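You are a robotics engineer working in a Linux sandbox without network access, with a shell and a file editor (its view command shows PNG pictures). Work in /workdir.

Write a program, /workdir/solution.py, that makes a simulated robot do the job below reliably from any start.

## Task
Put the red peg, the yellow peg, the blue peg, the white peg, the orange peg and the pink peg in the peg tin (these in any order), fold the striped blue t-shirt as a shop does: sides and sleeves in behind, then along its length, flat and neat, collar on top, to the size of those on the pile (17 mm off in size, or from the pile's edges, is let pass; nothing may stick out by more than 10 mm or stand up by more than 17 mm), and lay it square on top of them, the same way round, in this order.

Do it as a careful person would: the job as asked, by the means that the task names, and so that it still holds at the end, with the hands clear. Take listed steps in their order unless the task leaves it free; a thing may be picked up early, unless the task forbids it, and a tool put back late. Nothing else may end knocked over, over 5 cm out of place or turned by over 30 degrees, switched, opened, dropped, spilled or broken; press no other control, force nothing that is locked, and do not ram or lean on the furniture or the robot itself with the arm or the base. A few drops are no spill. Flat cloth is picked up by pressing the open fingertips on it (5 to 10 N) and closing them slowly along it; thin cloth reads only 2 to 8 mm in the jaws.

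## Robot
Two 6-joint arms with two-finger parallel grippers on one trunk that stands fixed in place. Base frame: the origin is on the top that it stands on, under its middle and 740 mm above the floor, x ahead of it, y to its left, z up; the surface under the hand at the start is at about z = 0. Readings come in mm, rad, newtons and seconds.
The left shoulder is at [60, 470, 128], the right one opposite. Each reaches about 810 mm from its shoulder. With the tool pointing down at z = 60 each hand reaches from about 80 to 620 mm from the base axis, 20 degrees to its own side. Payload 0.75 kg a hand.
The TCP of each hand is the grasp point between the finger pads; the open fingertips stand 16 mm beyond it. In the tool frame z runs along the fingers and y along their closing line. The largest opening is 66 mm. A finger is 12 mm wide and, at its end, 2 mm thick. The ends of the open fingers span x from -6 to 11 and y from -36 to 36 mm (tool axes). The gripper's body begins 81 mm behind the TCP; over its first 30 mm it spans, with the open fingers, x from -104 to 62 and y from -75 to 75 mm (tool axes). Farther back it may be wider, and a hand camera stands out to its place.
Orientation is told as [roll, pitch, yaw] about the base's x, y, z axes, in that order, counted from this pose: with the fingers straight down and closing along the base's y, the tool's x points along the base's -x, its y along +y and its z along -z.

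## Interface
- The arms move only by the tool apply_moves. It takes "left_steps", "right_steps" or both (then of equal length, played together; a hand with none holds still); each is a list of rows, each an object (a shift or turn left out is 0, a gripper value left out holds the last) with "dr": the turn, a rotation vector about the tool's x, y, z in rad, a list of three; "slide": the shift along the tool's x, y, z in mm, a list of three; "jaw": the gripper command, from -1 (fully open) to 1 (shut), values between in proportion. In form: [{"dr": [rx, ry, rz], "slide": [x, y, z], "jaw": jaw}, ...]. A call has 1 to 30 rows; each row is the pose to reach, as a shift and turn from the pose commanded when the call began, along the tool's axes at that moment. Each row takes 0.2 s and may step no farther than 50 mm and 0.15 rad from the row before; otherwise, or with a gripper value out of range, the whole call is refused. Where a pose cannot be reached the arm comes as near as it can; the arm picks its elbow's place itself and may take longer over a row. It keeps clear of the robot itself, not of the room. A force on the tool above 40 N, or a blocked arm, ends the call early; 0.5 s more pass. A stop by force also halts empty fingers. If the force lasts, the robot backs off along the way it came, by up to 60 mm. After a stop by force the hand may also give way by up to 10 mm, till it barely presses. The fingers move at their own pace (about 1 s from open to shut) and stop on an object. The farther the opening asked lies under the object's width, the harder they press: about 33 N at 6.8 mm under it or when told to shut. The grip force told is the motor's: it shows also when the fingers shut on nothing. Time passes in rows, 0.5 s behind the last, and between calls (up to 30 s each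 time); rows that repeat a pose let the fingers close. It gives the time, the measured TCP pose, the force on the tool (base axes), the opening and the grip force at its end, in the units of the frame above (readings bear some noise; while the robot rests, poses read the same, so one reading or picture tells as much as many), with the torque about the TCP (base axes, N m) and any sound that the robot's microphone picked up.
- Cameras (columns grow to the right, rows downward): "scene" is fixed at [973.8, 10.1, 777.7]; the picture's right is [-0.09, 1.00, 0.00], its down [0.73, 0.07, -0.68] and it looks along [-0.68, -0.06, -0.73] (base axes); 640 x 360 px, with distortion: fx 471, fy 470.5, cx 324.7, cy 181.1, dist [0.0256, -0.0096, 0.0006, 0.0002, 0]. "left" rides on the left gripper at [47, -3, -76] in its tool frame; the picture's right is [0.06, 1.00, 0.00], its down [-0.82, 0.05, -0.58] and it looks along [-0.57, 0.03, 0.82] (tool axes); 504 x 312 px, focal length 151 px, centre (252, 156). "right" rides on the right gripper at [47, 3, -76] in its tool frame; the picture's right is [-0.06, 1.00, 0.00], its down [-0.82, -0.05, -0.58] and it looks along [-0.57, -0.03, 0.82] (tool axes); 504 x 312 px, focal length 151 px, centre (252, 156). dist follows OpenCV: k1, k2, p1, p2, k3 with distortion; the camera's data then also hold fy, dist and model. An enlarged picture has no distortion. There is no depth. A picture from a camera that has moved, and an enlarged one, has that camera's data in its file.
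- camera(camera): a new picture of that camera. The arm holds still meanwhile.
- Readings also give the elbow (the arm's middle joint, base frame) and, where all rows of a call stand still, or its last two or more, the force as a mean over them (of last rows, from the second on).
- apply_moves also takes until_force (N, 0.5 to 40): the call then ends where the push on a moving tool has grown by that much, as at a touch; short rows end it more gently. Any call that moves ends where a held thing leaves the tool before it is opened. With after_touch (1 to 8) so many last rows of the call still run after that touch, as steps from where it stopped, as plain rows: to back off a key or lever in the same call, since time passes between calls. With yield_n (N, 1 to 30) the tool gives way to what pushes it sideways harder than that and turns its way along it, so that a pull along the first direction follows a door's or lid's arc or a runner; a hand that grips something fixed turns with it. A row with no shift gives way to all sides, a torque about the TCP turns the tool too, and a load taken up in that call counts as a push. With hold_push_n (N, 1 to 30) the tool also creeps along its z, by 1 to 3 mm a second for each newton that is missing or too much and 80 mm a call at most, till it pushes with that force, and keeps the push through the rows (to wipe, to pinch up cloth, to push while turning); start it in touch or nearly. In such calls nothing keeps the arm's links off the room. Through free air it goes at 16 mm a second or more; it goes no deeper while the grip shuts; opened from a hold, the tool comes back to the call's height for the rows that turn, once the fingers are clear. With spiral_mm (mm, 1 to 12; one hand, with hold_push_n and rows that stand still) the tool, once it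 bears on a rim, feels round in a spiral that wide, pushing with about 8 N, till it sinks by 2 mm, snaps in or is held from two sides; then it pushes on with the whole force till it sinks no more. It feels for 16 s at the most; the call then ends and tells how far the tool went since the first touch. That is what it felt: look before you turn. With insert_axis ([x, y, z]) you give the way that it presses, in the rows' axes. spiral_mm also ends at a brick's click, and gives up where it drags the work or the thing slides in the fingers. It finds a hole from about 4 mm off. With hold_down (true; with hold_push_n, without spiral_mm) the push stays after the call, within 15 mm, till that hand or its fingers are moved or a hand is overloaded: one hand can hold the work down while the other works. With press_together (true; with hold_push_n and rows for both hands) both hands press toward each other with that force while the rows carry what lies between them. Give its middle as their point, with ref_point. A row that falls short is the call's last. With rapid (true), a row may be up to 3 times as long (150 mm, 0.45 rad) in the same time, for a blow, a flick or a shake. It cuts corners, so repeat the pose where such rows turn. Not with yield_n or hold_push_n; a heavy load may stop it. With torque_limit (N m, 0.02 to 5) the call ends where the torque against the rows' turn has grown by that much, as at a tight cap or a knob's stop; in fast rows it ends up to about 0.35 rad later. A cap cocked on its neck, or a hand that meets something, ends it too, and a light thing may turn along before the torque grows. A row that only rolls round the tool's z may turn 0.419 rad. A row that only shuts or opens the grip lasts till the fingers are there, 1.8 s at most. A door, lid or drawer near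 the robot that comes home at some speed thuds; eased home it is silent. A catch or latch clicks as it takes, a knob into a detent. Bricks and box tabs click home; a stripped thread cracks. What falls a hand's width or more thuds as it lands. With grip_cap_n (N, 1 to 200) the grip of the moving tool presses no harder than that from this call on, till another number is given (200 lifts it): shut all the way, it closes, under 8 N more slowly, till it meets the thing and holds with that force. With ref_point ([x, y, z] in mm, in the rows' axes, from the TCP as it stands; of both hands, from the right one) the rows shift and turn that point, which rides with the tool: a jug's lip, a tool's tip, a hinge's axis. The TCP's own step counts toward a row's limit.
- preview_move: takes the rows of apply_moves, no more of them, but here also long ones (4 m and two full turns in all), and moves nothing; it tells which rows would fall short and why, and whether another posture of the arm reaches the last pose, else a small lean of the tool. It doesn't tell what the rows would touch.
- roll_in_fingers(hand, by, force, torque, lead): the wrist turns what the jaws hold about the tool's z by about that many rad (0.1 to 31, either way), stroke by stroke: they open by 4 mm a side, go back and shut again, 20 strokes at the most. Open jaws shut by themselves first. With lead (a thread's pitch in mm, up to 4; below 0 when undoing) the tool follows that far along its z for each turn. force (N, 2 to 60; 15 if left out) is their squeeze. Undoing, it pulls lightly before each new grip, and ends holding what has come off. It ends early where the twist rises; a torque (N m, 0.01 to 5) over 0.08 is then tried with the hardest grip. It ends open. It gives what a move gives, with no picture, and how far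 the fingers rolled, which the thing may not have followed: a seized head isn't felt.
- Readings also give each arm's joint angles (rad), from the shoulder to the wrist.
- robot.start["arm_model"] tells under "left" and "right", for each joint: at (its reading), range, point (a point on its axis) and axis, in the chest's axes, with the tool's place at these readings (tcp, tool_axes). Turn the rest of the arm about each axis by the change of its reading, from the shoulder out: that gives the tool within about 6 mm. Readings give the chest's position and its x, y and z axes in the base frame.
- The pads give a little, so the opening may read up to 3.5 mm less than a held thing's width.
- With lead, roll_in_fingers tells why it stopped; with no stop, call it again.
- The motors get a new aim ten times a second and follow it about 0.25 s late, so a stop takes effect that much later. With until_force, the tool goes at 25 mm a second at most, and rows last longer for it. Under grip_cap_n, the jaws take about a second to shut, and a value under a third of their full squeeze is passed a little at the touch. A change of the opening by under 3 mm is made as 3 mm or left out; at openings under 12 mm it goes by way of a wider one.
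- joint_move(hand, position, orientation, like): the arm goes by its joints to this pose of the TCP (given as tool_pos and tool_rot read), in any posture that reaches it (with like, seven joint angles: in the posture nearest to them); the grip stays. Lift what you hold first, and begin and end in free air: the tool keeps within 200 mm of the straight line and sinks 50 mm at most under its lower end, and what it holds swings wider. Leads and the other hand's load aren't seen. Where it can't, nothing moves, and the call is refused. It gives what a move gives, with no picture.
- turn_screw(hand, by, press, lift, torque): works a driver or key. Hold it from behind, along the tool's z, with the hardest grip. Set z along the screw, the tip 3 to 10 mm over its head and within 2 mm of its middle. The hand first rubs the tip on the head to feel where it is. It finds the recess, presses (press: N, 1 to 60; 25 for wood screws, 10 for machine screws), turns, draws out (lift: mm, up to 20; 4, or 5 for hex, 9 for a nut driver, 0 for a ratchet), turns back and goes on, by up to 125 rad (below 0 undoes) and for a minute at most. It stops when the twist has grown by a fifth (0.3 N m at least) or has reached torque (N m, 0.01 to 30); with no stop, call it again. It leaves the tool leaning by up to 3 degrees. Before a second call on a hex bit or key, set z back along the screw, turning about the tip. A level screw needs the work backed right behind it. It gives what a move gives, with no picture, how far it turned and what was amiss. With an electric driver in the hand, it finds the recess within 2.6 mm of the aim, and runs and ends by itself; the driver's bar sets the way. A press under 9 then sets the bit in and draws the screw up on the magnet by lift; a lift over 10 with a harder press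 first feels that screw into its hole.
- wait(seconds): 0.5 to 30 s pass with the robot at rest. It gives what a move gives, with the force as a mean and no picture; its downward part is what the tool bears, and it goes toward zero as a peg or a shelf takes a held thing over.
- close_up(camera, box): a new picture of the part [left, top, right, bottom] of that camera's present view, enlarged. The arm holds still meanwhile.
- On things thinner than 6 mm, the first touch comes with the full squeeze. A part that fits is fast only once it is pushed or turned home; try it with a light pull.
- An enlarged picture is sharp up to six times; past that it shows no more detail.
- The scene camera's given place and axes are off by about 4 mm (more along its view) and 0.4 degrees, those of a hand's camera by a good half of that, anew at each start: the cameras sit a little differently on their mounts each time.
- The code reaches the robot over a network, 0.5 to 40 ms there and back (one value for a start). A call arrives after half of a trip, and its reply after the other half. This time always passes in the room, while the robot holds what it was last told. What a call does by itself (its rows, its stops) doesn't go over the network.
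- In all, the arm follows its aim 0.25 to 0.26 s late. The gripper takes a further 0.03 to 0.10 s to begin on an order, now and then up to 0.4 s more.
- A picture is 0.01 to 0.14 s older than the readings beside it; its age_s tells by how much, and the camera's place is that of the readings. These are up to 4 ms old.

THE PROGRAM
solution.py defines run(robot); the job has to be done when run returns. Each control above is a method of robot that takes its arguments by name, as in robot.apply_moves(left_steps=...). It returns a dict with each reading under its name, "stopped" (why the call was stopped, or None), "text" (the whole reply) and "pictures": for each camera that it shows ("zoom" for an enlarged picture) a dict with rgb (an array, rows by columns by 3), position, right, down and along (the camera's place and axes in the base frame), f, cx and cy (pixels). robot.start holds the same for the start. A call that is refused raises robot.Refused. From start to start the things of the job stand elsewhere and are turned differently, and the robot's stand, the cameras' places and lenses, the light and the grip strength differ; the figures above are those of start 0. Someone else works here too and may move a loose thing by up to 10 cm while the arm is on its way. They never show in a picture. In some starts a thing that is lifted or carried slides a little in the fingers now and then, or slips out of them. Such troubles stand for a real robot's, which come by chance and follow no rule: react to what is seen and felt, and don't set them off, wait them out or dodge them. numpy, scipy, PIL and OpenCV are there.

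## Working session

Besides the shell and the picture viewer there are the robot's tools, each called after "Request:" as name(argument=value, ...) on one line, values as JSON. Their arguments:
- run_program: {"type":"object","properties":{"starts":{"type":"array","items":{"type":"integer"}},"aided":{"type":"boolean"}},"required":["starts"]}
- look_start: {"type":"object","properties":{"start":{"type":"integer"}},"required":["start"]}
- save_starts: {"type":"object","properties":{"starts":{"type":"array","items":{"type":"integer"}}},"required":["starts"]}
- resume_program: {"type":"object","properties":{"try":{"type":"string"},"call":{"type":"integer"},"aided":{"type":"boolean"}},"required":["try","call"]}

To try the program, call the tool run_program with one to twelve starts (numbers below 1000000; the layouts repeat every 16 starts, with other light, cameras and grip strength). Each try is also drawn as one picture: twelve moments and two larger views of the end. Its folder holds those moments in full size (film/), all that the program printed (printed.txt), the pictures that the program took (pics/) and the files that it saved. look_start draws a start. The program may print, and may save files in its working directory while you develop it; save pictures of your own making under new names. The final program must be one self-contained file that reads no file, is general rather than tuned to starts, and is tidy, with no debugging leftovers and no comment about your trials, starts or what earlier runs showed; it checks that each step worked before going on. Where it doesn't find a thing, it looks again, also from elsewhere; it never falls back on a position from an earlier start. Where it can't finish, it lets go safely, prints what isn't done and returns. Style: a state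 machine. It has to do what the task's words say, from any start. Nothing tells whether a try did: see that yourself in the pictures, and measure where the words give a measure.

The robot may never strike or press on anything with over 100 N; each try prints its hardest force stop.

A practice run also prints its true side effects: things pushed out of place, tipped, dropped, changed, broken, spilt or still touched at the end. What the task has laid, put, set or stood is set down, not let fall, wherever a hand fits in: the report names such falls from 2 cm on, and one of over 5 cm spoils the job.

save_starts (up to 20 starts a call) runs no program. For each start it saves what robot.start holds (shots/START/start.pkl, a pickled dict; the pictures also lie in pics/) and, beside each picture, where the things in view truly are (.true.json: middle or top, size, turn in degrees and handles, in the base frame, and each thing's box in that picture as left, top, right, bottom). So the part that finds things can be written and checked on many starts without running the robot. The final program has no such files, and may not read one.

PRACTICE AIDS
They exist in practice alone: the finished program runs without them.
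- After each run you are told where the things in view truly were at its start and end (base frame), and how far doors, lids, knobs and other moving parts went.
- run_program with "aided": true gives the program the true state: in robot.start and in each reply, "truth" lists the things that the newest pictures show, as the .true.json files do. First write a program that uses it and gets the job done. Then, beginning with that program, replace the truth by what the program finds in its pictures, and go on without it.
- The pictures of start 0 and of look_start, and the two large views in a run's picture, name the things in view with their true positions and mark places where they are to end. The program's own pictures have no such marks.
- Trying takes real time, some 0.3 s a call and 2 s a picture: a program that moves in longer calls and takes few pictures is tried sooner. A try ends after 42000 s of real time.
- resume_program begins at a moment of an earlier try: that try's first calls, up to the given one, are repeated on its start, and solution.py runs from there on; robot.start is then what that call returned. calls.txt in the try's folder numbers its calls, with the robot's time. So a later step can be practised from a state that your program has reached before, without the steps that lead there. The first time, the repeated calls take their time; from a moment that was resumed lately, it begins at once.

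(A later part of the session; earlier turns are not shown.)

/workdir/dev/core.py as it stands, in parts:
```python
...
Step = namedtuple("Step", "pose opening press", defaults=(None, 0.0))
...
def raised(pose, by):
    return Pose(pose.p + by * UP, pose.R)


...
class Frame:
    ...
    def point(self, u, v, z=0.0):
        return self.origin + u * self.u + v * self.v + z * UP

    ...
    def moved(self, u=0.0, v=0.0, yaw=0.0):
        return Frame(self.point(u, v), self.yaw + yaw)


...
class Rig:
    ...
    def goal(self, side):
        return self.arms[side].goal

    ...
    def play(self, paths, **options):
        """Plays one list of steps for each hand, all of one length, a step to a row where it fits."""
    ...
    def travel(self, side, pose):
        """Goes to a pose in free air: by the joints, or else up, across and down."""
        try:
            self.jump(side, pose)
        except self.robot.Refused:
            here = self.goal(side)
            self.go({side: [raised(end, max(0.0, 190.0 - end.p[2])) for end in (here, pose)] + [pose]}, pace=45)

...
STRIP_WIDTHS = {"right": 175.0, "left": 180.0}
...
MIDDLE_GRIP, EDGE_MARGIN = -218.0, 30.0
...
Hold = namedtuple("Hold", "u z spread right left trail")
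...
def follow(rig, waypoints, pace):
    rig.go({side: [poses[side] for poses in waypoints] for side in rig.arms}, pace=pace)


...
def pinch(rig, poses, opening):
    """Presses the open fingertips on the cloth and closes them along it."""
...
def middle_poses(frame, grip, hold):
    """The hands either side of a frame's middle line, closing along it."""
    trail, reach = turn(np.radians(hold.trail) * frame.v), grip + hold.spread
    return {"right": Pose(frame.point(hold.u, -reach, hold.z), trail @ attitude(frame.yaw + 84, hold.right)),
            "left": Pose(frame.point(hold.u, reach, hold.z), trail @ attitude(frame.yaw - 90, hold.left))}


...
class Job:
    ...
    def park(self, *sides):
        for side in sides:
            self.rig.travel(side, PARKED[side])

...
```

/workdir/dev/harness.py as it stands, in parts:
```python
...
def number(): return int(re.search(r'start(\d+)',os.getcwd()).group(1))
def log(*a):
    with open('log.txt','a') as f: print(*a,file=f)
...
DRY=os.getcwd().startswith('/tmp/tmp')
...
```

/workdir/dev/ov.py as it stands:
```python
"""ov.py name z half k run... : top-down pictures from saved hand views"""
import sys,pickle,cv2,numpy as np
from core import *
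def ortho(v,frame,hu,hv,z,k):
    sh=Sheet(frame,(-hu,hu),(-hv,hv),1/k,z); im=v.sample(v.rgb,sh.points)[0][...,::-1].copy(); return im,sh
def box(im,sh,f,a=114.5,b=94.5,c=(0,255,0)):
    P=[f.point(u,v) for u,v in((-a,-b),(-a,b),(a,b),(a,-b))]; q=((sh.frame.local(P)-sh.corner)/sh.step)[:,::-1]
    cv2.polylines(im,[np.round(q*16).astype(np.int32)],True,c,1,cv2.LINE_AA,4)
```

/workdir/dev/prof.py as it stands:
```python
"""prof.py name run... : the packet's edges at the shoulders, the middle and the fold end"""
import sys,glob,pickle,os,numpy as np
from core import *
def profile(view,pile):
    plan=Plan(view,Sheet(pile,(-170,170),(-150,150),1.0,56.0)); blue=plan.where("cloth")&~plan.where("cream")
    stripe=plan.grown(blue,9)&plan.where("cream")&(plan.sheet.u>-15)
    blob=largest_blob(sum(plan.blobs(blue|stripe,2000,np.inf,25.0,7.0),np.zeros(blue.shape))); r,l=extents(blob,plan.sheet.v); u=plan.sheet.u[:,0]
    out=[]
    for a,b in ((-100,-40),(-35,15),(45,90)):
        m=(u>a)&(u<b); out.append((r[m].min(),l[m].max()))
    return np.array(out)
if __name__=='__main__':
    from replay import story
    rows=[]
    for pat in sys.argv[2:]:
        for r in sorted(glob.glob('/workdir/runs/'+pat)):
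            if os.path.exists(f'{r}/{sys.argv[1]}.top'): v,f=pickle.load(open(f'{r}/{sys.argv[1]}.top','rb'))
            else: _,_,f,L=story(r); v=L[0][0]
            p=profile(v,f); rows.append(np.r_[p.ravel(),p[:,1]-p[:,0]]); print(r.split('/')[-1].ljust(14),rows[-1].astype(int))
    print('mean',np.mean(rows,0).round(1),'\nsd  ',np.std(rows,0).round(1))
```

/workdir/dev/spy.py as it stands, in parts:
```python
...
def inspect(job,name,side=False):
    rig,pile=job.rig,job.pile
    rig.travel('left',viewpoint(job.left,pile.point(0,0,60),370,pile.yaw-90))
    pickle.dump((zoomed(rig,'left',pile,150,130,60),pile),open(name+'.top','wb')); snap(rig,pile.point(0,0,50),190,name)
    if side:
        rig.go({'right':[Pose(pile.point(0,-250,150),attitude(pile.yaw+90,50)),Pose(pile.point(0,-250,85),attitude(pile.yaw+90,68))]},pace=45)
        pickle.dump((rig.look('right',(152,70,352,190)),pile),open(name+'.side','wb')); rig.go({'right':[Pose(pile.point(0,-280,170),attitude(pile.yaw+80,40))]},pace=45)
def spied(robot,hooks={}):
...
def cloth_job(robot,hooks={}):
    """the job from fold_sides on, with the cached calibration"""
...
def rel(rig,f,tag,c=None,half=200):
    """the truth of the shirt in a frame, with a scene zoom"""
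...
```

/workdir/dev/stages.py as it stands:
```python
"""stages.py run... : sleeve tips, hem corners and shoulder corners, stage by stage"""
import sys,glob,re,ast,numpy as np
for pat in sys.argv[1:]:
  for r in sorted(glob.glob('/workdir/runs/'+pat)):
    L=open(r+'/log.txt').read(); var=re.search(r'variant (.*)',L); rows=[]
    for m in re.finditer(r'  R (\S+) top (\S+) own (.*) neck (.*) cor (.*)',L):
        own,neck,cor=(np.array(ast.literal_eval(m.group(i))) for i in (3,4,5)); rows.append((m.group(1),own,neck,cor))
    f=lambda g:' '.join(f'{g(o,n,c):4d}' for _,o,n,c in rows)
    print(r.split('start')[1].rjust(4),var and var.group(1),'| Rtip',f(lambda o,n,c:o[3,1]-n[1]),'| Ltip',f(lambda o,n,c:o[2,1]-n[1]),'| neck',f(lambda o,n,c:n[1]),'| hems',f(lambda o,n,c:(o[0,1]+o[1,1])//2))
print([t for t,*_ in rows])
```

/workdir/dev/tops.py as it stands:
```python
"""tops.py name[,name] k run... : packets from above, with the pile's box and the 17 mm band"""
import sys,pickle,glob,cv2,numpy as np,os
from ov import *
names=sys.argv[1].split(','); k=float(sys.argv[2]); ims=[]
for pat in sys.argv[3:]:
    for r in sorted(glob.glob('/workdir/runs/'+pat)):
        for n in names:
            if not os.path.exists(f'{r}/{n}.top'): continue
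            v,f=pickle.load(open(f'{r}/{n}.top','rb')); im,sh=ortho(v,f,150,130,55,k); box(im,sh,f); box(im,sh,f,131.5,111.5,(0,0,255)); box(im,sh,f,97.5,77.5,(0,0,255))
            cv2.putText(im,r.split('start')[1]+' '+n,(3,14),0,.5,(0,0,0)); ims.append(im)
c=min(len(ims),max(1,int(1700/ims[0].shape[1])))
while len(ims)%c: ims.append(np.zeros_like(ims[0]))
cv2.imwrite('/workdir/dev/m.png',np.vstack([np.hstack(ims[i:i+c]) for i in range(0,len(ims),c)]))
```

View /workdir/dev/m.png

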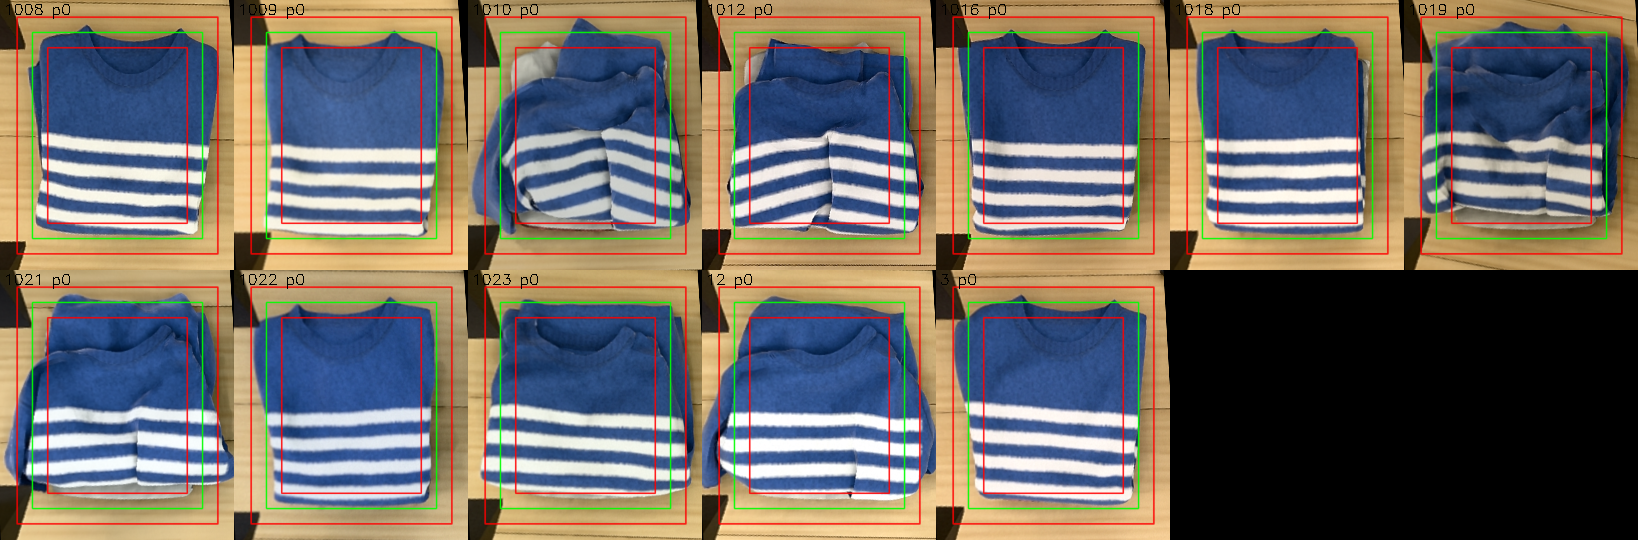

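View /workdir/dev/m1.png

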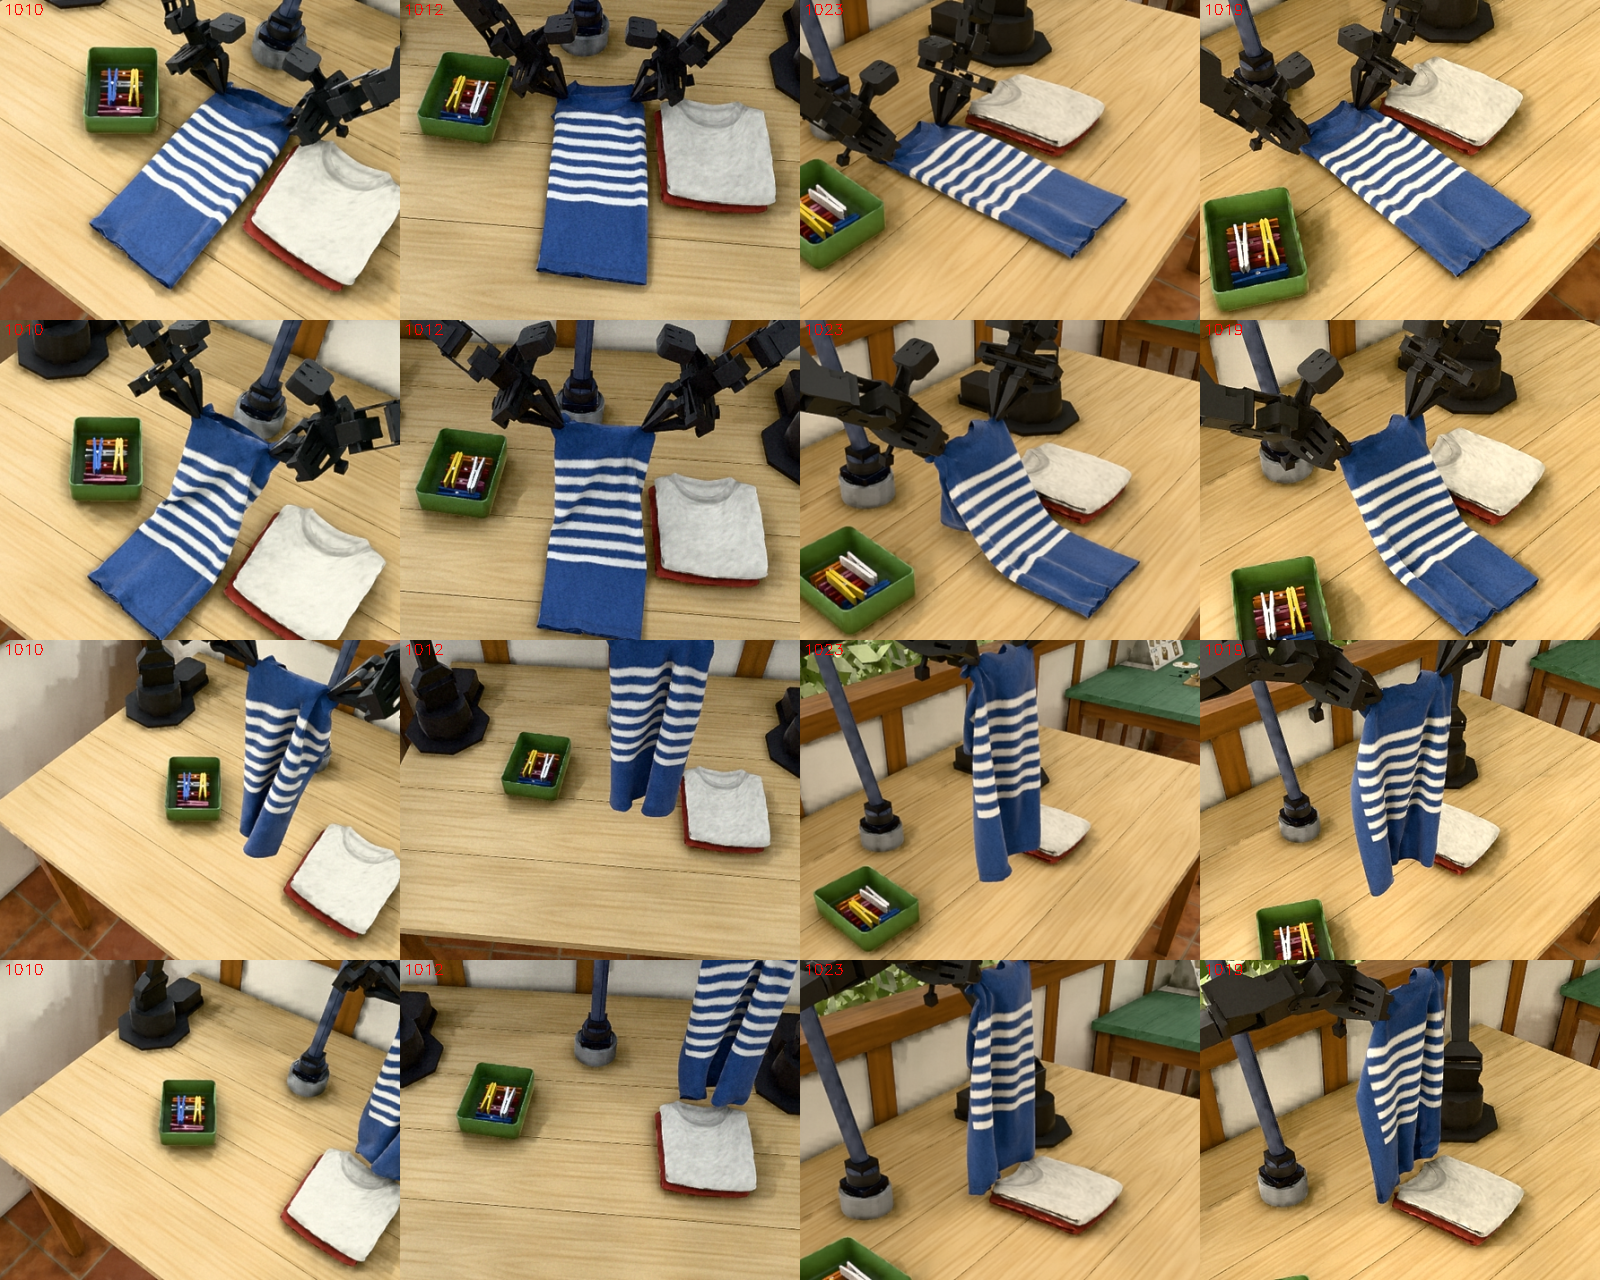

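```bash
cd /workdir/dev; cat > ../solution.py <<'E'
import sys; sys.path.insert(0,'/workdir/dev')
from spy import *
STARTS={3:50,1018:50,1016:50,1010:50,1012:50,1019:50,1008:40,1022:40,1009:40,1023:40,12:40,1021:40}
U=MIDDLE_GRIP
@guarded
def run(robot):
    grip=STARTS[number()]; log('variant',grip); core.STRIP_WIDTHS.update(right=180.,left=182.)
    r0,l0,r1,l1={50:(31,28,60,46),40:(38,35,62,50)}[grip]
    def fold(job):
        rig,strip,pile=job.rig,job.strip.frame,job.pile; mid=strip.moved(U); rel(rig,strip,'s0',strip.point(-220,0,20),260)
        P=lambda f,*h:middle_poses(f,grip,Hold(*h))
        poses=P(strip,U,6,0,r0,l0,0); rig.travel('left',raised(poses['left'],150)); pinch(rig,poses,50.)
        follow(rig,[P(strip,*h) for h in ((U,20,2,r0+2,l0+1,0),(U-8,85,3,r1,l1,-10),(U-22,170,3,r1,l1,-15),(U-30,255,3,r1,l1,-10))],30); rel(rig,mid,'l3',mid.point(-60,0,110),220)
        follow(rig,[P(pile,-148,272,3,r1,l1,22)],30); rel(rig,pile,'hang',pile.point(-148,0,150),200)
        follow(rig,[P(pile,*h) for h in ((-148,217,3,r1,l1,22),(-82,212,3,r1,l1,22),(-5,142,4,r1,l1,18),(62,80,8,(r0+r1)/2+4,(l0+l1)/2+1,8),(87,66,9,r0+8,l0+2,0))],20)
        rig.play({s:[Step(rig.goal(s),50.)] for s in rig.arms}); follow(rig,[P(pile,108,69,9,r0+8,l0+2,0),P(pile,100,150,42,r0+8,l0+2,0)],14)
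        job.park('right'); inspect(job,'p0'); rel(rig,pile,'p0')
        raise SystemExit
    hooks={'fold_onto_pile':fold}
    job=cloth_job(robot,hooks) if DRY else spied(robot,hooks)
    try: job.run()
    except SystemExit: pass
E
python3 dry.py 3 1008 12 1021 2>&1 | tail -30; grep -E 'find_peg|check_tin|pick_peg|stow|PRINT|find_tin' ../runs/031_start1016/log.txt | cut -c1-80 | sed -n '1,200p' | grep -n -B12 -A14 'PRINT find_pegs' | cut -c1-100; grep -n -B8 -A8 'PRINT check_tin' ../runs/030_start1016/log.txt | cut -c1-120 | head -60
```

```text
3 ok 45 calls 79 s 10 pics /tmp/tmpli81oew9_start3
1008 ok 45 calls 78 s 10 pics /tmp/tmpxnhv3y8q_start1008
12 ok 45 calls 78 s 10 pics /tmp/tmpksl6yfyq_start12
1021 ok 45 calls 78 s 10 pics /tmp/tmpzf_0_1k8_start1021
39-stow_peg 153.2 rt=678
40-    find_tin (223,-183,155)
41-check_tin 165.6 rt=731
42-    find_tin (223,-182,-25)
43-find_pegs 167.6 rt=741
44-    find_peg None
45-    find_peg None
46-    find_peg None
47-    find_peg None
48-    find_peg None
49-    find_peg None
50-    find_peg None
51:PRINT find_pegs: seen neither in the tin nor on the table: blue
52-check_tin 178.9 rt=792
53-    find_tin (223,-182,-25)
23-    find_peg (510,-224,74)
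24-    find_peg (476,-88,62)
25-    find_peg (568,-108,9)
26-    find_peg (381,-73,-81)
27-    find_peg (363,-178,101)
28-check_tin 35.0 rt=110
29-   view 16 right None
30-    find_tin None
31:PRINT check_tin: the tin was not found
32-check_tin 38.4 rt=120
33-   view 17 scene None
34-   view 18 scene [  0.3 119.9 406.1 360. ]
35-    find_tin (225,-167,-25)
36-   view 19 right None
37-    find_tin None
38:PRINT check_tin: the tin was not found
39-check_tin 43.6 rt=139
40-   view 20 scene None
41-   view 21 scene [  0.3 119.9 406.1 360. ]
42-    find_tin (225,-167,-26)
43-   view 22 right None
44-    find_tin (226,-180,152)
45-pick_peg 47.9 rt=155
46-   view 23 right None
```

Request:
run_program(starts=[3,1018,1016,1010,1012,1019,1008,1022,1009,1023,12,1021], aided=true)

```text
start 3: the program ran to its end; ended at 246 s after 174 calls; force stops 0; side effects: wl pile was pushed out of place; picture: runs/032_start3/film.png
truly, at the start (base frame, mm): peg middle [566.0, -247.0, 8.0], turned -76.0 degrees; tin top [292.0, -224.0, 4.0], turned 122.0 degrees; peg middle [570.0, -87.0, 8.0], turned -101.0 degrees; peg middle [511.0, -267.0, 8.0], turned 86.0 degrees; peg middle [516.0, -79.0, 8.0], turned 103.0 degrees; peg middle [426.0, -243.0, 8.0], turned -91.0 degrees; peg middle [427.0, -23.0, 8.0], turned 80.0 degrees; striped blue t-shirt middle [334.0, 200.0, 2.0], its own corners (two of the hem, then the upper outer ends) [[565.0, 33.0, 2.0], [566.0, 366.0, 2.0], [219.0, 452.0, 3.0], [219.0, -52.0, 3.0]], the middle of its top edge [131.0, 200.0, 2.0], 100% lying open; peg tin middle [292.0, -224.0, 25.0], turned 122.0 degrees
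truly, at the end (base frame, mm): peg middle [270.0, -226.0, 12.0], turned -54.0 degrees; tin top [284.0, -216.0, 4.0], turned 127.0 degrees; peg middle [271.0, -200.0, 29.0], turned -143.0 degrees; peg middle [317.0, -190.0, 12.0], turned 129.0 degrees; peg middle [294.0, -231.0, 29.0], turned 38.0 degrees; peg middle [247.0, -244.0, 12.0], turned -52.0 degrees; peg middle [294.0, -205.0, 12.0], turned 127.0 degrees; striped blue t-shirt middle [277.0, 238.0, 53.0], its own corners (two of the hem, then the upper outer ends) [[183.0, 214.0, 54.0], [184.0, 259.0, 51.0], [216.0, 201.0, 56.0], [203.0, 266.0, 55.0]], the middle of its top edge [171.0, 243.0, 46.0], 27% lying open; folded cream t-shirt middle [270.0, 237.0, 31.0], turned 88.0 degrees; folded red t-shirt middle [274.0, 236.0, 10.0], turned 89.0 degrees; peg tin middle [284.0, -216.0, 25.0], turned 127.0 degrees

start 1018: the program ran to its end; ended at 253 s after 180 calls; force stops 0; side effects: wl pile was pushed out of place; picture: runs/032_start1018/film.png
truly, at the start (base frame, mm): peg middle [565.0, -211.0, 8.0], turned 87.0 degrees; tin top [200.0, -184.0, 4.0], turned 89.0 degrees; peg middle [546.0, -28.0, 8.0], turned 98.0 degrees; peg middle [505.0, -253.0, 8.0], turned 81.0 degrees; peg middle [525.0, -141.0, 8.0], turned 88.0 degrees; peg middle [338.0, -148.0, 8.0], turned -105.0 degrees; peg middle [446.0, -47.0, 8.0], turned 68.0 degrees; striped blue t-shirt middle [334.0, 200.0, 2.0], its own corners (two of the hem, then the upper outer ends) [[565.0, 33.0, 2.0], [566.0, 366.0, 2.0], [219.0, 452.0, 3.0], [219.0, -52.0, 3.0]], the middle of its top edge [131.0, 200.0, 2.0], 100% lying open; peg tin middle [200.0, -184.0, 25.0], turned 89.0 degrees
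truly, at the end (base frame, mm): peg middle [184.0, -186.0, 12.0], turned 90.0 degrees; tin top [200.0, -184.0, 4.0], turned 89.0 degrees; peg middle [203.0, -162.0, 29.0], turned -1.0 degrees; peg middle [243.0, -183.0, 12.0], turned 90.0 degrees; peg middle [213.0, -186.0, 12.0], turned 88.0 degrees; peg middle [158.0, -182.0, 12.0], turned -89.0 degrees; peg middle [199.0, -203.0, 29.0], turned -2.0 degrees; striped blue t-shirt middle [278.0, 243.0, 57.0], its own corners (two of the hem, then the upper outer ends) [[175.0, 216.0, 52.0], [187.0, 246.0, 52.0], [221.0, 243.0, 48.0], [243.0, 311.0, 58.0]], the middle of its top edge [171.0, 240.0, 48.0], 26% lying open; folded cream t-shirt middle [271.0, 241.0, 31.0], turned 90.0 degrees; folded red t-shirt middle [273.0, 236.0, 10.0], turned 89.0 degrees; peg tin middle [200.0, -184.0, 25.0], turned 89.0 degrees
pick_peg: the blue peg was not caught

start 1016: the program ran to its end; ended at 271 s after 201 calls; force stops 0; side effects: wl pile was pushed out of place; picture: runs/032_start1016/film.png
truly, at the start (base frame, mm): peg middle [578.0, -233.0, 8.0], turned -96.0 degrees; tin top [223.0, -184.0, 4.0], turned 65.0 degrees; peg middle [573.0, -118.0, 8.0], turned 10.0 degrees; peg middle [514.0, -232.0, 8.0], turned 73.0 degrees; peg middle [383.0, -81.0, 8.0], turned 101.0 degrees; peg middle [366.0, -192.0, 8.0], turned -80.0 degrees; peg middle [479.0, -96.0, 8.0], turned 62.0 degrees; striped blue t-shirt middle [334.0, 200.0, 2.0], its own corners (two of the hem, then the upper outer ends) [[565.0, 33.0, 2.0], [566.0, 366.0, 2.0], [219.0, 452.0, 3.0], [219.0, -52.0, 3.0]], the middle of its top edge [131.0, 200.0, 2.0], 100% lying open; peg tin middle [223.0, -184.0, 25.0],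 turned 65.0 degrees
truly, at the end (base frame, mm): peg middle [213.0, -200.0, 29.0], turned 155.0 degrees; tin top [223.0, -184.0, 4.0], turned 65.0 degrees; peg middle [233.0, -165.0, 29.0], turned -25.0 degrees; peg middle [210.0, -176.0, 12.0], turned 65.0 degrees; peg middle [262.0, -200.0, 12.0], turned 64.0 degrees; peg middle [185.0, -166.0, 12.0], turned -115.0 degrees; peg middle [236.0, -187.0, 12.0], turned 65.0 degrees; striped blue t-shirt middle [281.0, 245.0, 56.0], its own corners (two of the hem, then the upper outer ends) [[183.0, 218.0, 54.0], [178.0, 275.0, 50.0], [222.0, 279.0, 51.0], [250.0, 309.0, 61.0]], the middle of its top edge [172.0, 237.0, 48.0], 26% lying open; folded cream t-shirt middle [271.0, 243.0, 31.0], turned 89.0 degrees; folded red t-shirt middle [274.0, 237.0, 10.0], turned 89.0 degrees; peg tin middle [223.0, -184.0, 25.0], turned 65.0 degrees
find_pegs: seen neither in the tin nor on the table: blue
find_pegs: seen neither in the tin nor on the table: blue

start 1010: the program ran to its end; ended at 245 s after 173 calls; force stops 0; side effects: wl pile was pushed out of place; picture: runs/032_start1010/film.png
truly, at the start (base frame, mm): peg middle [560.0, -265.0, 8.0], turned 81.0 degrees; tin top [279.0, -174.0, 4.0], turned 126.0 degrees; peg middle [465.0, -18.0, 8.0], turned -86.0 degrees; peg middle [567.0, -147.0, 8.0], turned 63.0 degrees; peg middle [502.0, -179.0, 8.0], turned 75.0 degrees; peg middle [431.0, -256.0, 8.0], turned -88.0 degrees; peg middle [439.0, -115.0, 8.0], turned 91.0 degrees; striped blue t-shirt middle [334.0, 200.0, 2.0], its own corners (two of the hem, then the upper outer ends) [[565.0, 33.0, 2.0], [566.0, 366.0, 2.0], [219.0, 452.0, 3.0], [219.0, -52.0, 3.0]],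 the middle of its top edge [131.0, 200.0, 2.0], 100% lying open; peg tin middle [279.0, -174.0, 25.0], turned 126.0 degrees
truly, at the end (base frame, mm): peg middle [290.0, -165.0, 12.0], turned 126.0 degrees; tin top [279.0, -174.0, 4.0], turned 126.0 degrees; peg middle [265.0, -157.0, 29.0], turned -145.0 degrees; peg middle [289.0, -190.0, 29.0], turned 37.0 degrees; peg middle [265.0, -183.0, 12.0], turned 123.0 degrees; peg middle [244.0, -201.0, 12.0], turned -55.0 degrees; peg middle [314.0, -151.0, 12.0], turned 126.0 degrees; striped blue t-shirt middle [281.0, 246.0, 55.0], its own corners (two of the hem, then the upper outer ends) [[196.0, 214.0, 50.0], [184.0, 263.0, 51.0], [226.0, 250.0, 48.0], [241.0, 315.0, 58.0]], the middle of its top edge [167.0, 259.0, 43.0], 27% lying open; folded cream t-shirt middle [273.0, 237.0, 31.0], turned 90.0 degrees; folded red t-shirt middle [275.0, 231.0, 10.0], turned 90.0 degrees; peg tin middle [279.0, -174.0, 25.0], turned 126.0 degrees

start 1012: the program ran to its end; ended at 255 s after 182 calls; force stops 0; side effects: wl pile was pushed out of place; picture: runs/032_start1012/film.png
truly, at the start (base frame, mm): peg middle [558.0, -262.0, 8.0], turned 71.0 degrees; tin top [201.0, -198.0, 4.0], turned 83.0 degrees; peg middle [564.0, -126.0, 8.0], turned -116.0 degrees; peg middle [385.0, -116.0, 8.0], turned 99.0 degrees; peg middle [525.0, -28.0, 8.0], turned 93.0 degrees; peg middle [412.0, -292.0, 8.0], turned -109.0 degrees; peg middle [460.0, -41.0, 8.0], turned 93.0 degrees; striped blue t-shirt middle [334.0, 200.0, 2.0], its own corners (two of the hem, then the upper outer ends) [[565.0, 33.0, 2.0], [566.0, 366.0, 2.0], [219.0, 452.0, 3.0], [219.0, -52.0, 3.0]], the middle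 of its top edge [131.0, 200.0, 2.0], 100% lying open; peg tin middle [201.0, -198.0, 25.0], turned 83.0 degrees
truly, at the end (base frame, mm): peg middle [186.0, -197.0, 12.0], turned 84.0 degrees; tin top [201.0, -198.0, 4.0], turned 83.0 degrees; peg middle [215.0, -219.0, 29.0], turned 174.0 degrees; peg middle [246.0, -203.0, 12.0], turned 83.0 degrees; peg middle [207.0, -179.0, 29.0], turned -6.0 degrees; peg middle [160.0, -194.0, 12.0], turned -96.0 degrees; peg middle [217.0, -201.0, 12.0], turned 80.0 degrees; striped blue t-shirt middle [288.0, 240.0, 54.0], its own corners (two of the hem, then the upper outer ends) [[194.0, 205.0, 52.0], [184.0, 278.0, 48.0], [230.0, 236.0, 47.0], [223.0, 277.0, 57.0]], the middle of its top edge [180.0, 241.0, 45.0], 27% lying open; folded cream t-shirt middle [281.0, 237.0, 31.0], turned 90.0 degrees; folded red t-shirt middle [278.0, 232.0, 10.0], turned 90.0 degrees; peg tin middle [201.0, -198.0, 25.0], turned 83.0 degrees
pick_peg: the red peg was not caught

start 1019: the program ran to its end; ended at 240 s after 171 calls; force stops 0; side effects: wl pile was pushed out of place; picture: runs/032_start1019/film.png
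truly, at the start (base frame, mm): peg middle [548.0, -251.0, 8.0], turned -93.0 degrees; tin top [293.0, -233.0, 4.0], turned 61.0 degrees; peg middle [555.0, -116.0, 8.0], turned -101.0 degrees; peg middle [501.0, -251.0, 8.0], turned 81.0 degrees; peg middle [507.0, -151.0, 8.0], turned 97.0 degrees; peg middle [450.0, -288.0, 8.0], turned -87.0 degrees; peg middle [392.0, -59.0, 8.0], turned 69.0 degrees; striped blue t-shirt middle [334.0, 200.0, 2.0], its own corners (two of the hem, then the upper outer ends) [[565.0, 33.0, 2.0], [566.0, 366.0, 2.0], [219.0, 452.0, 3.0], [219.0, -52.0, 3.0]], the middle of its top edge [131.0, 200.0, 2.0], 100% lying open; peg tin middle [293.0, -233.0, 25.0], turned 61.0 degrees
truly, at the end (base frame, mm): peg middle [307.0, -241.0, 12.0], turned -119.0 degrees; tin top [293.0, -233.0, 4.0], turned 61.0 degrees; peg middle [316.0, -222.0, 29.0], turned 151.0 degrees; peg middle [332.0, -253.0, 12.0], turned 63.0 degrees; peg middle [286.0, -250.0, 29.0], turned -29.0 degrees; peg middle [257.0, -213.0, 12.0], turned -119.0 degrees; peg middle [281.0, -226.0, 12.0], turned 65.0 degrees; striped blue t-shirt middle [279.0, 235.0, 54.0], its own corners (two of the hem, then the upper outer ends) [[190.0, 197.0, 54.0], [177.0, 239.0, 51.0], [224.0, 189.0, 55.0], [227.0, 285.0, 64.0]], the middle of its top edge [176.0, 203.0, 48.0], 27% lying open; folded cream t-shirt middle [275.0, 232.0, 31.0], turned 101.0 degrees; folded red t-shirt middle [263.0, 219.0, 10.0], turned 100.0 degrees; peg tin middle [293.0, -233.0, 25.0], turned 61.0 degrees

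start 1008: the program ran to its end; ended at 239 s after 169 calls; force stops 0; side effects: wl pile was pushed out of place; picture: runs/032_start1008/film.png
truly, at the start (base frame, mm): peg middle [577.0, -238.0, 8.0], turned -145.0 degrees; tin top [216.0, -165.0, 4.0], turned 92.0 degrees; peg middle [515.0, -13.0, 8.0], turned -68.0 degrees; peg middle [398.0, -289.0, 8.0], turned 73.0 degrees; peg middle [399.0, -114.0, 8.0], turned 79.0 degrees; peg middle [506.0, -268.0, 8.0], turned -100.0 degrees; peg middle [341.0, -158.0, 8.0], turned 75.0 degrees; striped blue t-shirt middle [334.0, 200.0, 2.0], its own corners (two of the hem, then the upper outer ends) [[565.0, 33.0, 2.0], [566.0, 366.0, 2.0], [219.0, 452.0, 3.0], [219.0, -52.0, 3.0]], the middle of its top edge [131.0, 200.0, 2.0], 100% lying open; peg tin middle [216.0, -165.0, 25.0], turned 92.0 degrees
truly, at the end (base frame, mm): peg middle [210.0, -186.0, 29.0], turned -178.0 degrees; tin top [211.0, -166.0, 4.0], turned 92.0 degrees; peg middle [209.0, -144.0, 29.0], turned -178.0 degrees; peg middle [169.0, -168.0, 12.0], turned 93.0 degrees; peg middle [226.0, -164.0, 12.0], turned 93.0 degrees; peg middle [196.0, -167.0, 12.0], turned -88.0 degrees; peg middle [256.0, -163.0, 12.0], turned 92.0 degrees; striped blue t-shirt middle [273.0, 251.0, 57.0], its own corners (two of the hem, then the upper outer ends) [[182.0, 248.0, 52.0], [167.0, 299.0, 47.0], [220.0, 245.0, 57.0], [242.0, 313.0, 58.0]], the middle of its top edge [164.0, 258.0, 48.0], 26% lying open; folded cream t-shirt middle [272.0, 240.0, 31.0], turned 91.0 degrees; folded red t-shirt middle [267.0, 238.0, 10.0], turned 91.0 degrees; peg tin middle [211.0, -166.0, 25.0], turned 92.0 degrees

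start 1022: the program ran to its end; ended at 250 s after 175 calls; force stops 0; side effects: wl pile was pushed out of place; picture: runs/032_start1022/film.png
truly, at the start (base frame, mm): peg middle [586.0, -254.0, 8.0], turned 96.0 degrees; tin top [265.0, -208.0, 4.0], turned 89.0 degrees; peg middle [555.0, -114.0, 8.0], turned -105.0 degrees; peg middle [406.0, -143.0, 8.0], turned 89.0 degrees; peg middle [504.0, -50.0, 8.0], turned 85.0 degrees; peg middle [469.0, -236.0, 8.0], turned -108.0 degrees; peg middle [446.0, -15.0, 8.0], turned 87.0 degrees; striped blue t-shirt middle [334.0, 200.0, 2.0], its own corners (two of the hem, then the upper outer ends) [[565.0, 33.0, 2.0], [566.0, 366.0, 2.0], [219.0, 452.0, 3.0], [219.0, -52.0, 3.0]], the middle of its top edge [131.0, 200.0, 2.0], 100% lying open; peg tin middle [265.0, -208.0, 25.0], turned 89.0 degrees
truly, at the end (base frame, mm): peg middle [250.0, -207.0, 12.0], turned 90.0 degrees; tin top [265.0, -208.0, 4.0], turned 89.0 degrees; peg middle [266.0, -189.0, 29.0], turned 179.0 degrees; peg middle [309.0, -207.0, 12.0], turned 89.0 degrees; peg middle [267.0, -228.0, 29.0], turned -2.0 degrees; peg middle [221.0, -207.0, 12.0], turned -89.0 degrees; peg middle [282.0, -208.0, 12.0], turned 89.0 degrees; striped blue t-shirt middle [283.0, 244.0, 54.0], its own corners (two of the hem, then the upper outer ends) [[189.0, 225.0, 55.0], [187.0, 253.0, 51.0], [236.0, 256.0, 50.0], [220.0, 291.0, 56.0]], the middle of its top edge [174.0, 254.0, 44.0], 26% lying open; folded cream t-shirt middle [275.0, 241.0, 31.0], turned 91.0 degrees; folded red t-shirt middle [277.0, 234.0, 10.0], turned 91.0 degrees; peg tin middle [265.0, -208.0, 25.0], turned 89.0 degrees

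start 1009: the program ran to its end; ended at 248 s after 171 calls; force stops 0; side effects: wl pile was pushed out of place; picture: runs/032_start1009/film.png
truly, at the start (base frame, mm): peg middle [572.0, -274.0, 8.0], turned -136.0 degrees; tin top [210.0, -227.0, 4.0], turned 117.0 degrees; peg middle [491.0, -62.0, 8.0], turned -113.0 degrees; peg middle [496.0, -305.0, 8.0], turned 96.0 degrees; peg middle [402.0, -191.0, 8.0], turned 99.0 degrees; peg middle [364.0, -312.0, 8.0], turned -119.0 degrees; peg middle [467.0, -206.0, 8.0], turned 84.0 degrees; striped blue t-shirt middle [313.0, 146.0, 2.0], its own corners (two of the hem, then the upper outer ends) [[542.0, -24.0, 2.0], [547.0, 309.0, 2.0], [202.0, 400.0, 3.0], [195.0, -105.0, 3.0]], the middle of its top edge [110.0, 149.0, 2.0], 100% lying open; peg tin middle [210.0, -227.0, 25.0], turned 117.0 degrees
truly, at the end (base frame, mm): peg middle [218.0, -246.0, 29.0], turned -154.0 degrees; tin top [210.0, -227.0, 4.0], turned 117.0 degrees; peg middle [201.0, -210.0, 29.0], turned -153.0 degrees; peg middle [195.0, -235.0, 12.0], turned 114.0 degrees; peg middle [247.0, -207.0, 12.0], turned 118.0 degrees; peg middle [172.0, -247.0, 12.0], turned -64.0 degrees; peg middle [222.0, -221.0, 12.0], turned 119.0 degrees; striped blue t-shirt middle [268.0, 245.0, 56.0], its own corners (two of the hem, then the upper outer ends) [[164.0, 231.0, 53.0], [159.0, 273.0, 51.0], [220.0, 236.0, 51.0], [247.0, 306.0, 60.0]], the middle of its top edge [159.0, 249.0, 53.0], 26% lying open; folded cream t-shirt middle [264.0, 243.0, 31.0], turned 89.0 degrees; folded red t-shirt middle [265.0, 237.0, 10.0], turned 89.0 degrees; peg tin middle [210.0, -227.0, 25.0], turned 117.0 degrees

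start 1023: the program ran to its end; ended at 252 s after 177 calls; force stops 0; side effects: wl pile was pushed out of place; picture: runs/032_start1023/film.png
truly, at the start (base frame, mm): peg middle [569.0, -291.0, 8.0], turned 51.0 degrees; tin top [174.0, -209.0, 4.0], turned 83.0 degrees; peg middle [570.0, -152.0, 8.0], turned -90.0 degrees; peg middle [395.0, -225.0, 8.0], turned 74.0 degrees; peg middle [516.0, -72.0, 8.0], turned 88.0 degrees; peg middle [406.0, -329.0, 8.0], turned -52.0 degrees; peg middle [465.0, -195.0, 8.0], turned 98.0 degrees; striped blue t-shirt middle [334.0, 150.0, 2.0], its own corners (two of the hem, then the upper outer ends) [[565.0, -17.0, 2.0], [566.0, 316.0, 2.0], [219.0, 402.0, 3.0], [219.0, -102.0, 3.0]], the middle of its top edge [131.0, 150.0, 2.0], 100% lying open; peg tin middle [174.0, -209.0, 25.0], turned 83.0 degrees
truly, at the end (base frame, mm): peg middle [188.0, -212.0, 12.0], turned 83.0 degrees; tin top [174.0, -209.0, 4.0], turned 83.0 degrees; peg middle [185.0, -230.0, 29.0], turned 173.0 degrees; peg middle [216.0, -213.0, 12.0], turned 82.0 degrees; peg middle [175.0, -187.0, 29.0], turned -7.0 degrees; peg middle [130.0, -203.0, 12.0], turned 84.0 degrees; peg middle [158.0, -206.0, 12.0], turned 79.0 degrees; striped blue t-shirt middle [288.0, 244.0, 56.0], its own corners (two of the hem, then the upper outer ends) [[197.0, 244.0, 48.0], [182.0, 269.0, 50.0], [231.0, 253.0, 55.0], [262.0, 312.0, 59.0]], the middle of its top edge [180.0, 240.0, 50.0], 26% lying open; folded cream t-shirt middle [280.0, 237.0, 31.0], turned 91.0 degrees; folded red t-shirt middle [269.0, 233.0, 10.0], turned 91.0 degrees; peg tin middle [174.0, -209.0, 25.0], turned 83.0 degrees

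start 12: the program ran to its end; ended at 245 s after 171 calls; force stops 0; side effects: wl pile was pushed out of place; picture: runs/032_start12/film.png
truly, at the start (base frame, mm): peg middle [578.0, -381.0, 8.0], turned 97.0 degrees; tin top [244.0, -294.0, 4.0], turned 93.0 degrees; peg middle [569.0, -241.0, 8.0], turned -92.0 degrees; peg middle [377.0, -272.0, 8.0], turned 120.0 degrees; peg middle [512.0, -274.0, 8.0], turned 120.0 degrees; peg middle [462.0, -386.0, 8.0], turned -113.0 degrees; peg middle [406.0, -155.0, 8.0], turned 101.0 degrees; striped blue t-shirt middle [334.0, 100.0, 2.0], its own corners (two of the hem, then the upper outer ends) [[565.0, -67.0, 2.0], [566.0, 266.0, 2.0], [219.0, 352.0, 3.0], [219.0, -152.0, 3.0]], the middle of its top edge [131.0, 100.0, 2.0], 100% lying open; folded cream t-shirt middle [354.0, 540.0, 31.0], turned 106.0 degrees; peg tin middle [244.0, -294.0, 25.0], turned 93.0 degrees; folded red t-shirt middle [345.0, 529.0, 10.0], turned 104.0 degrees
truly, at the end (base frame, mm): peg middle [244.0, -316.0, 29.0], turned 1.0 degrees; tin top [244.0, -294.0, 4.0], turned 93.0 degrees; peg middle [241.0, -276.0, 29.0], turned -177.0 degrees; peg middle [200.0, -299.0, 12.0], turned 91.0 degrees; peg middle [257.0, -294.0, 12.0], turned -87.0 degrees; peg middle [285.0, -293.0, 12.0], turned -87.0 degrees; peg middle [227.0, -295.0, 12.0], turned 92.0 degrees; striped blue t-shirt middle [286.0, 244.0, 55.0], its own corners (two of the hem, then the upper outer ends) [[182.0, 195.0, 48.0], [186.0, 259.0, 51.0], [238.0, 239.0, 51.0], [256.0, 307.0, 55.0]], the middle of its top edge [175.0, 256.0, 47.0], 27% lying open; peg tin middle [244.0, -294.0, 25.0], turned 93.0 degrees; folded cream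 t-shirt middle [280.0, 237.0, 31.0], turned 90.0 degrees; folded red t-shirt middle [277.0, 236.0, 10.0], turned 90.0 degrees

start 1021: the program ran to its end; ended at 263 s after 180 calls; force stops 0; side effects: wl pile was pushed out of place; picture: runs/032_start1021/film.png
truly, at the start (base frame, mm): peg middle [611.0, -312.0, 8.0], turned 79.0 degrees; tin top [357.0, -237.0, 4.0], turned 78.0 degrees; peg middle [536.0, -67.0, 8.0], turned -113.0 degrees; peg middle [562.0, -327.0, 8.0], turned 84.0 degrees; peg middle [624.0, -85.0, 8.0], turned 70.0 degrees; peg middle [571.0, -206.0, 8.0], turned -116.0 degrees; peg middle [485.0, -77.0, 8.0], turned 92.0 degrees; striped blue t-shirt middle [407.0, 142.0, 2.0], its own corners (two of the hem, then the upper outer ends) [[642.0, -20.0, 2.0], [635.0, 313.0, 2.0], [288.0, 392.0, 2.0], [297.0, -113.0, 3.0]], the middle of its top edge [204.0, 138.0, 2.0], 100% lying open; peg tin middle [357.0, -237.0, 25.0], turned 78.0 degrees
truly, at the end (base frame, mm): peg middle [398.0, -247.0, 12.0], turned 81.0 degrees; tin top [357.0, -237.0, 4.0], turned 78.0 degrees; peg middle [352.0, -257.0, 29.0], turned 169.0 degrees; peg middle [312.0, -227.0, 12.0], turned 79.0 degrees; peg middle [362.0, -215.0, 29.0], turned -11.0 degrees; peg middle [341.0, -235.0, 12.0], turned -102.0 degrees; peg middle [370.0, -239.0, 12.0], turned 78.0 degrees; striped blue t-shirt middle [285.0, 242.0, 56.0], its own corners (two of the hem, then the upper outer ends) [[184.0, 232.0, 53.0], [181.0, 288.0, 47.0], [229.0, 246.0, 48.0], [257.0, 307.0, 59.0]], the middle of its top edge [176.0, 243.0, 50.0], 26% lying open; folded cream t-shirt middle [278.0, 236.0, 31.0], turned 89.0 degrees; folded red t-shirt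 middle [275.0, 233.0, 10.0], turned 88.0 degrees; peg tin middle [357.0, -237.0, 25.0], turned 78.0 degrees
```

```bash
cd /workdir/dev; python3 stages.py '032*' | sort -k2,2; python3 prof.py p0 032_start{3,1018,1016,1010,1012,1019}; python3 prof.py p0 032_start{1008,1022,1009,1023,12,1021}; python3 tops.py p0 1.05 032_start{3,1018,1016,1010,1012,1019,1008,1022,1009,1023,12,1021};  for s in 3 1018 1016 1010 1012 1019 1008 1022 1009 1023 12 1021; do echo $s $(grep -h measure_strip ../runs/032_start$s/log.txt | cut -c18-) $(grep -h 'R p0' ../runs/032_start$s/log.txt | cut -c7-16) $(grep -h 'shut' ../runs/032_start$s/log.txt | tail -2 | grep -o 'w=.*'); done
```

```text
['s0', 'l3', 'hang', 'p0']
  12 40 | Rtip   70   53   49   48 | Ltip  -68  -24  -23  -19 | neck   -9    9   19   15 | hems  -19  -17   -6  -14
1008 40 | Rtip   70   62   63   52 | Ltip  -74  -23  -12  -15 | neck   -7    9    3   18 | hems  -13   10   14   33
1009 40 | Rtip   71   64   65   58 | Ltip  -59  -12  -11  -12 | neck   -4    0   -5    8 | hems   -8    3   -6   11
1021 40 | Rtip   72   65   66   65 | Ltip  -71    7    7    4 | neck   -7   -4   -1    1 | hems  -11    8    9   18
1022 40 | Rtip   66   43   41   36 | Ltip  -73    2    5    0 | neck    2   10   15   15 | hems   -7   -3    3    0
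1023 40 | Rtip   79   81   76   71 | Ltip  -61   15   11   13 | neck   -8  -12   -4    3 | hems   -4   -6    2   19
   3 50 | Rtip   76   37   28   24 | Ltip  -66  -48  -43  -41 | neck   -9    0    1    1 | hems   -9  -10   -6   -6
1010 50 | Rtip   68   62   57   54 | Ltip  -73   -9  -11  -10 | neck   -5    6   19   20 | hems  -13   -8    2   -1
1012 50 | Rtip   70   41   37   35 | Ltip  -71  -11   -7   -6 | neck   -2    5   15    4 | hems   -8   -1   13    4
1016 50 | Rtip   73   70   67   72 | Ltip  -70   33   35   42 | neck   -5  -11   -5   -6 | hems   -6   -8   -1    3
1018 50 | Rtip   70   76   75   70 | Ltip  -68   15   17    3 | neck   -6  -20  -15   -1 | hems  -13  -12   -9  -10
1019 50 | Rtip   77   70   71   71 | Ltip  -55  -32  -25  -23 | neck   -9  -10   -9   -6 | hems   -6  -10    1    7
032_start3     [-100  108 -100  104  -88   93  208  204  181]
032_start1018  [-87  93 -87  92 -90  88 180 179 178]
032_start1016  [-92  93 -88  93 -90  86 185 181 176]
032_start1010  [-85 105 -82 101 -87  92 190 183 179]
032_start1012  [-100  102  -96   99  -85   91  202  195  176]
032_start1019  [-94 103 -91  99 -90  90 197 190 180]
mean [-93.  100.7 -90.7  98.  -88.3  90.  193.7 188.7 178.3] 
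sd   [5.8 5.7 5.9 4.2 1.9 2.4 9.7 8.8 1.9]
032_start1008  [-75 115 -81 109 -90  93 190 190 183]
032_start1022  [-89  91 -86  90 -83  91 180 176 174]
032_start1009  [-84  98 -90  97 -95  90 182 187 185]
032_start1023  [-75 100 -84  98 -92  90 175 182 182]
032_start12    [-84 101 -83 100 -90  93 185 183 183]
032_start1021  [-83 103 -85  98 -91  90 186 183 181]
mean [-81.7 101.3 -84.8  98.7 -90.2  91.2 183.  183.5 181.3] 
sd   [5.1 7.2 2.8 5.6 3.6 1.3 4.8 4.3 3.5]
3 (552,44,0) 423.0 169.0 top 76.0 w=4.2 w=4.8
1018 (552,42,-1) 420.5 175.0 top 77.0 w=4.6 w=3.7
1016 (548,41,-0) 417.5 175.0 top 82.0 w=4.3 w=3.2
1010 (552,45,0) 425.0 171.0 top 78.0 w=8.0 w=3.2
1012 (549,38,-1) 422.0 174.0 top 75.0 w=3.9 w=4.6
1019 (554,32,-2) 421.0 172.0 top 73.0 w=3.2 w=3.6
1008 (550,40,-1) 421.5 173.5 top 78.0 w=3.1 w=4.7
1022 (549,39,-1) 423.0 176.0 top 75.0 w=4.5 w=4.2
1009 (546,37,-1) 421.5 179.0 top 77.0 w=3.0 w=3.3
1023 (550,41,-0) 425.0 170.0 top 77.0 w=4.8 w=4.3
12 (546,44,0) 422.5 177.0 top 75.0 w=7.8 w=3.5
1021 (550,39,-1) 425.0 168.0 top 79.0 w=3.5 w=5.0
```

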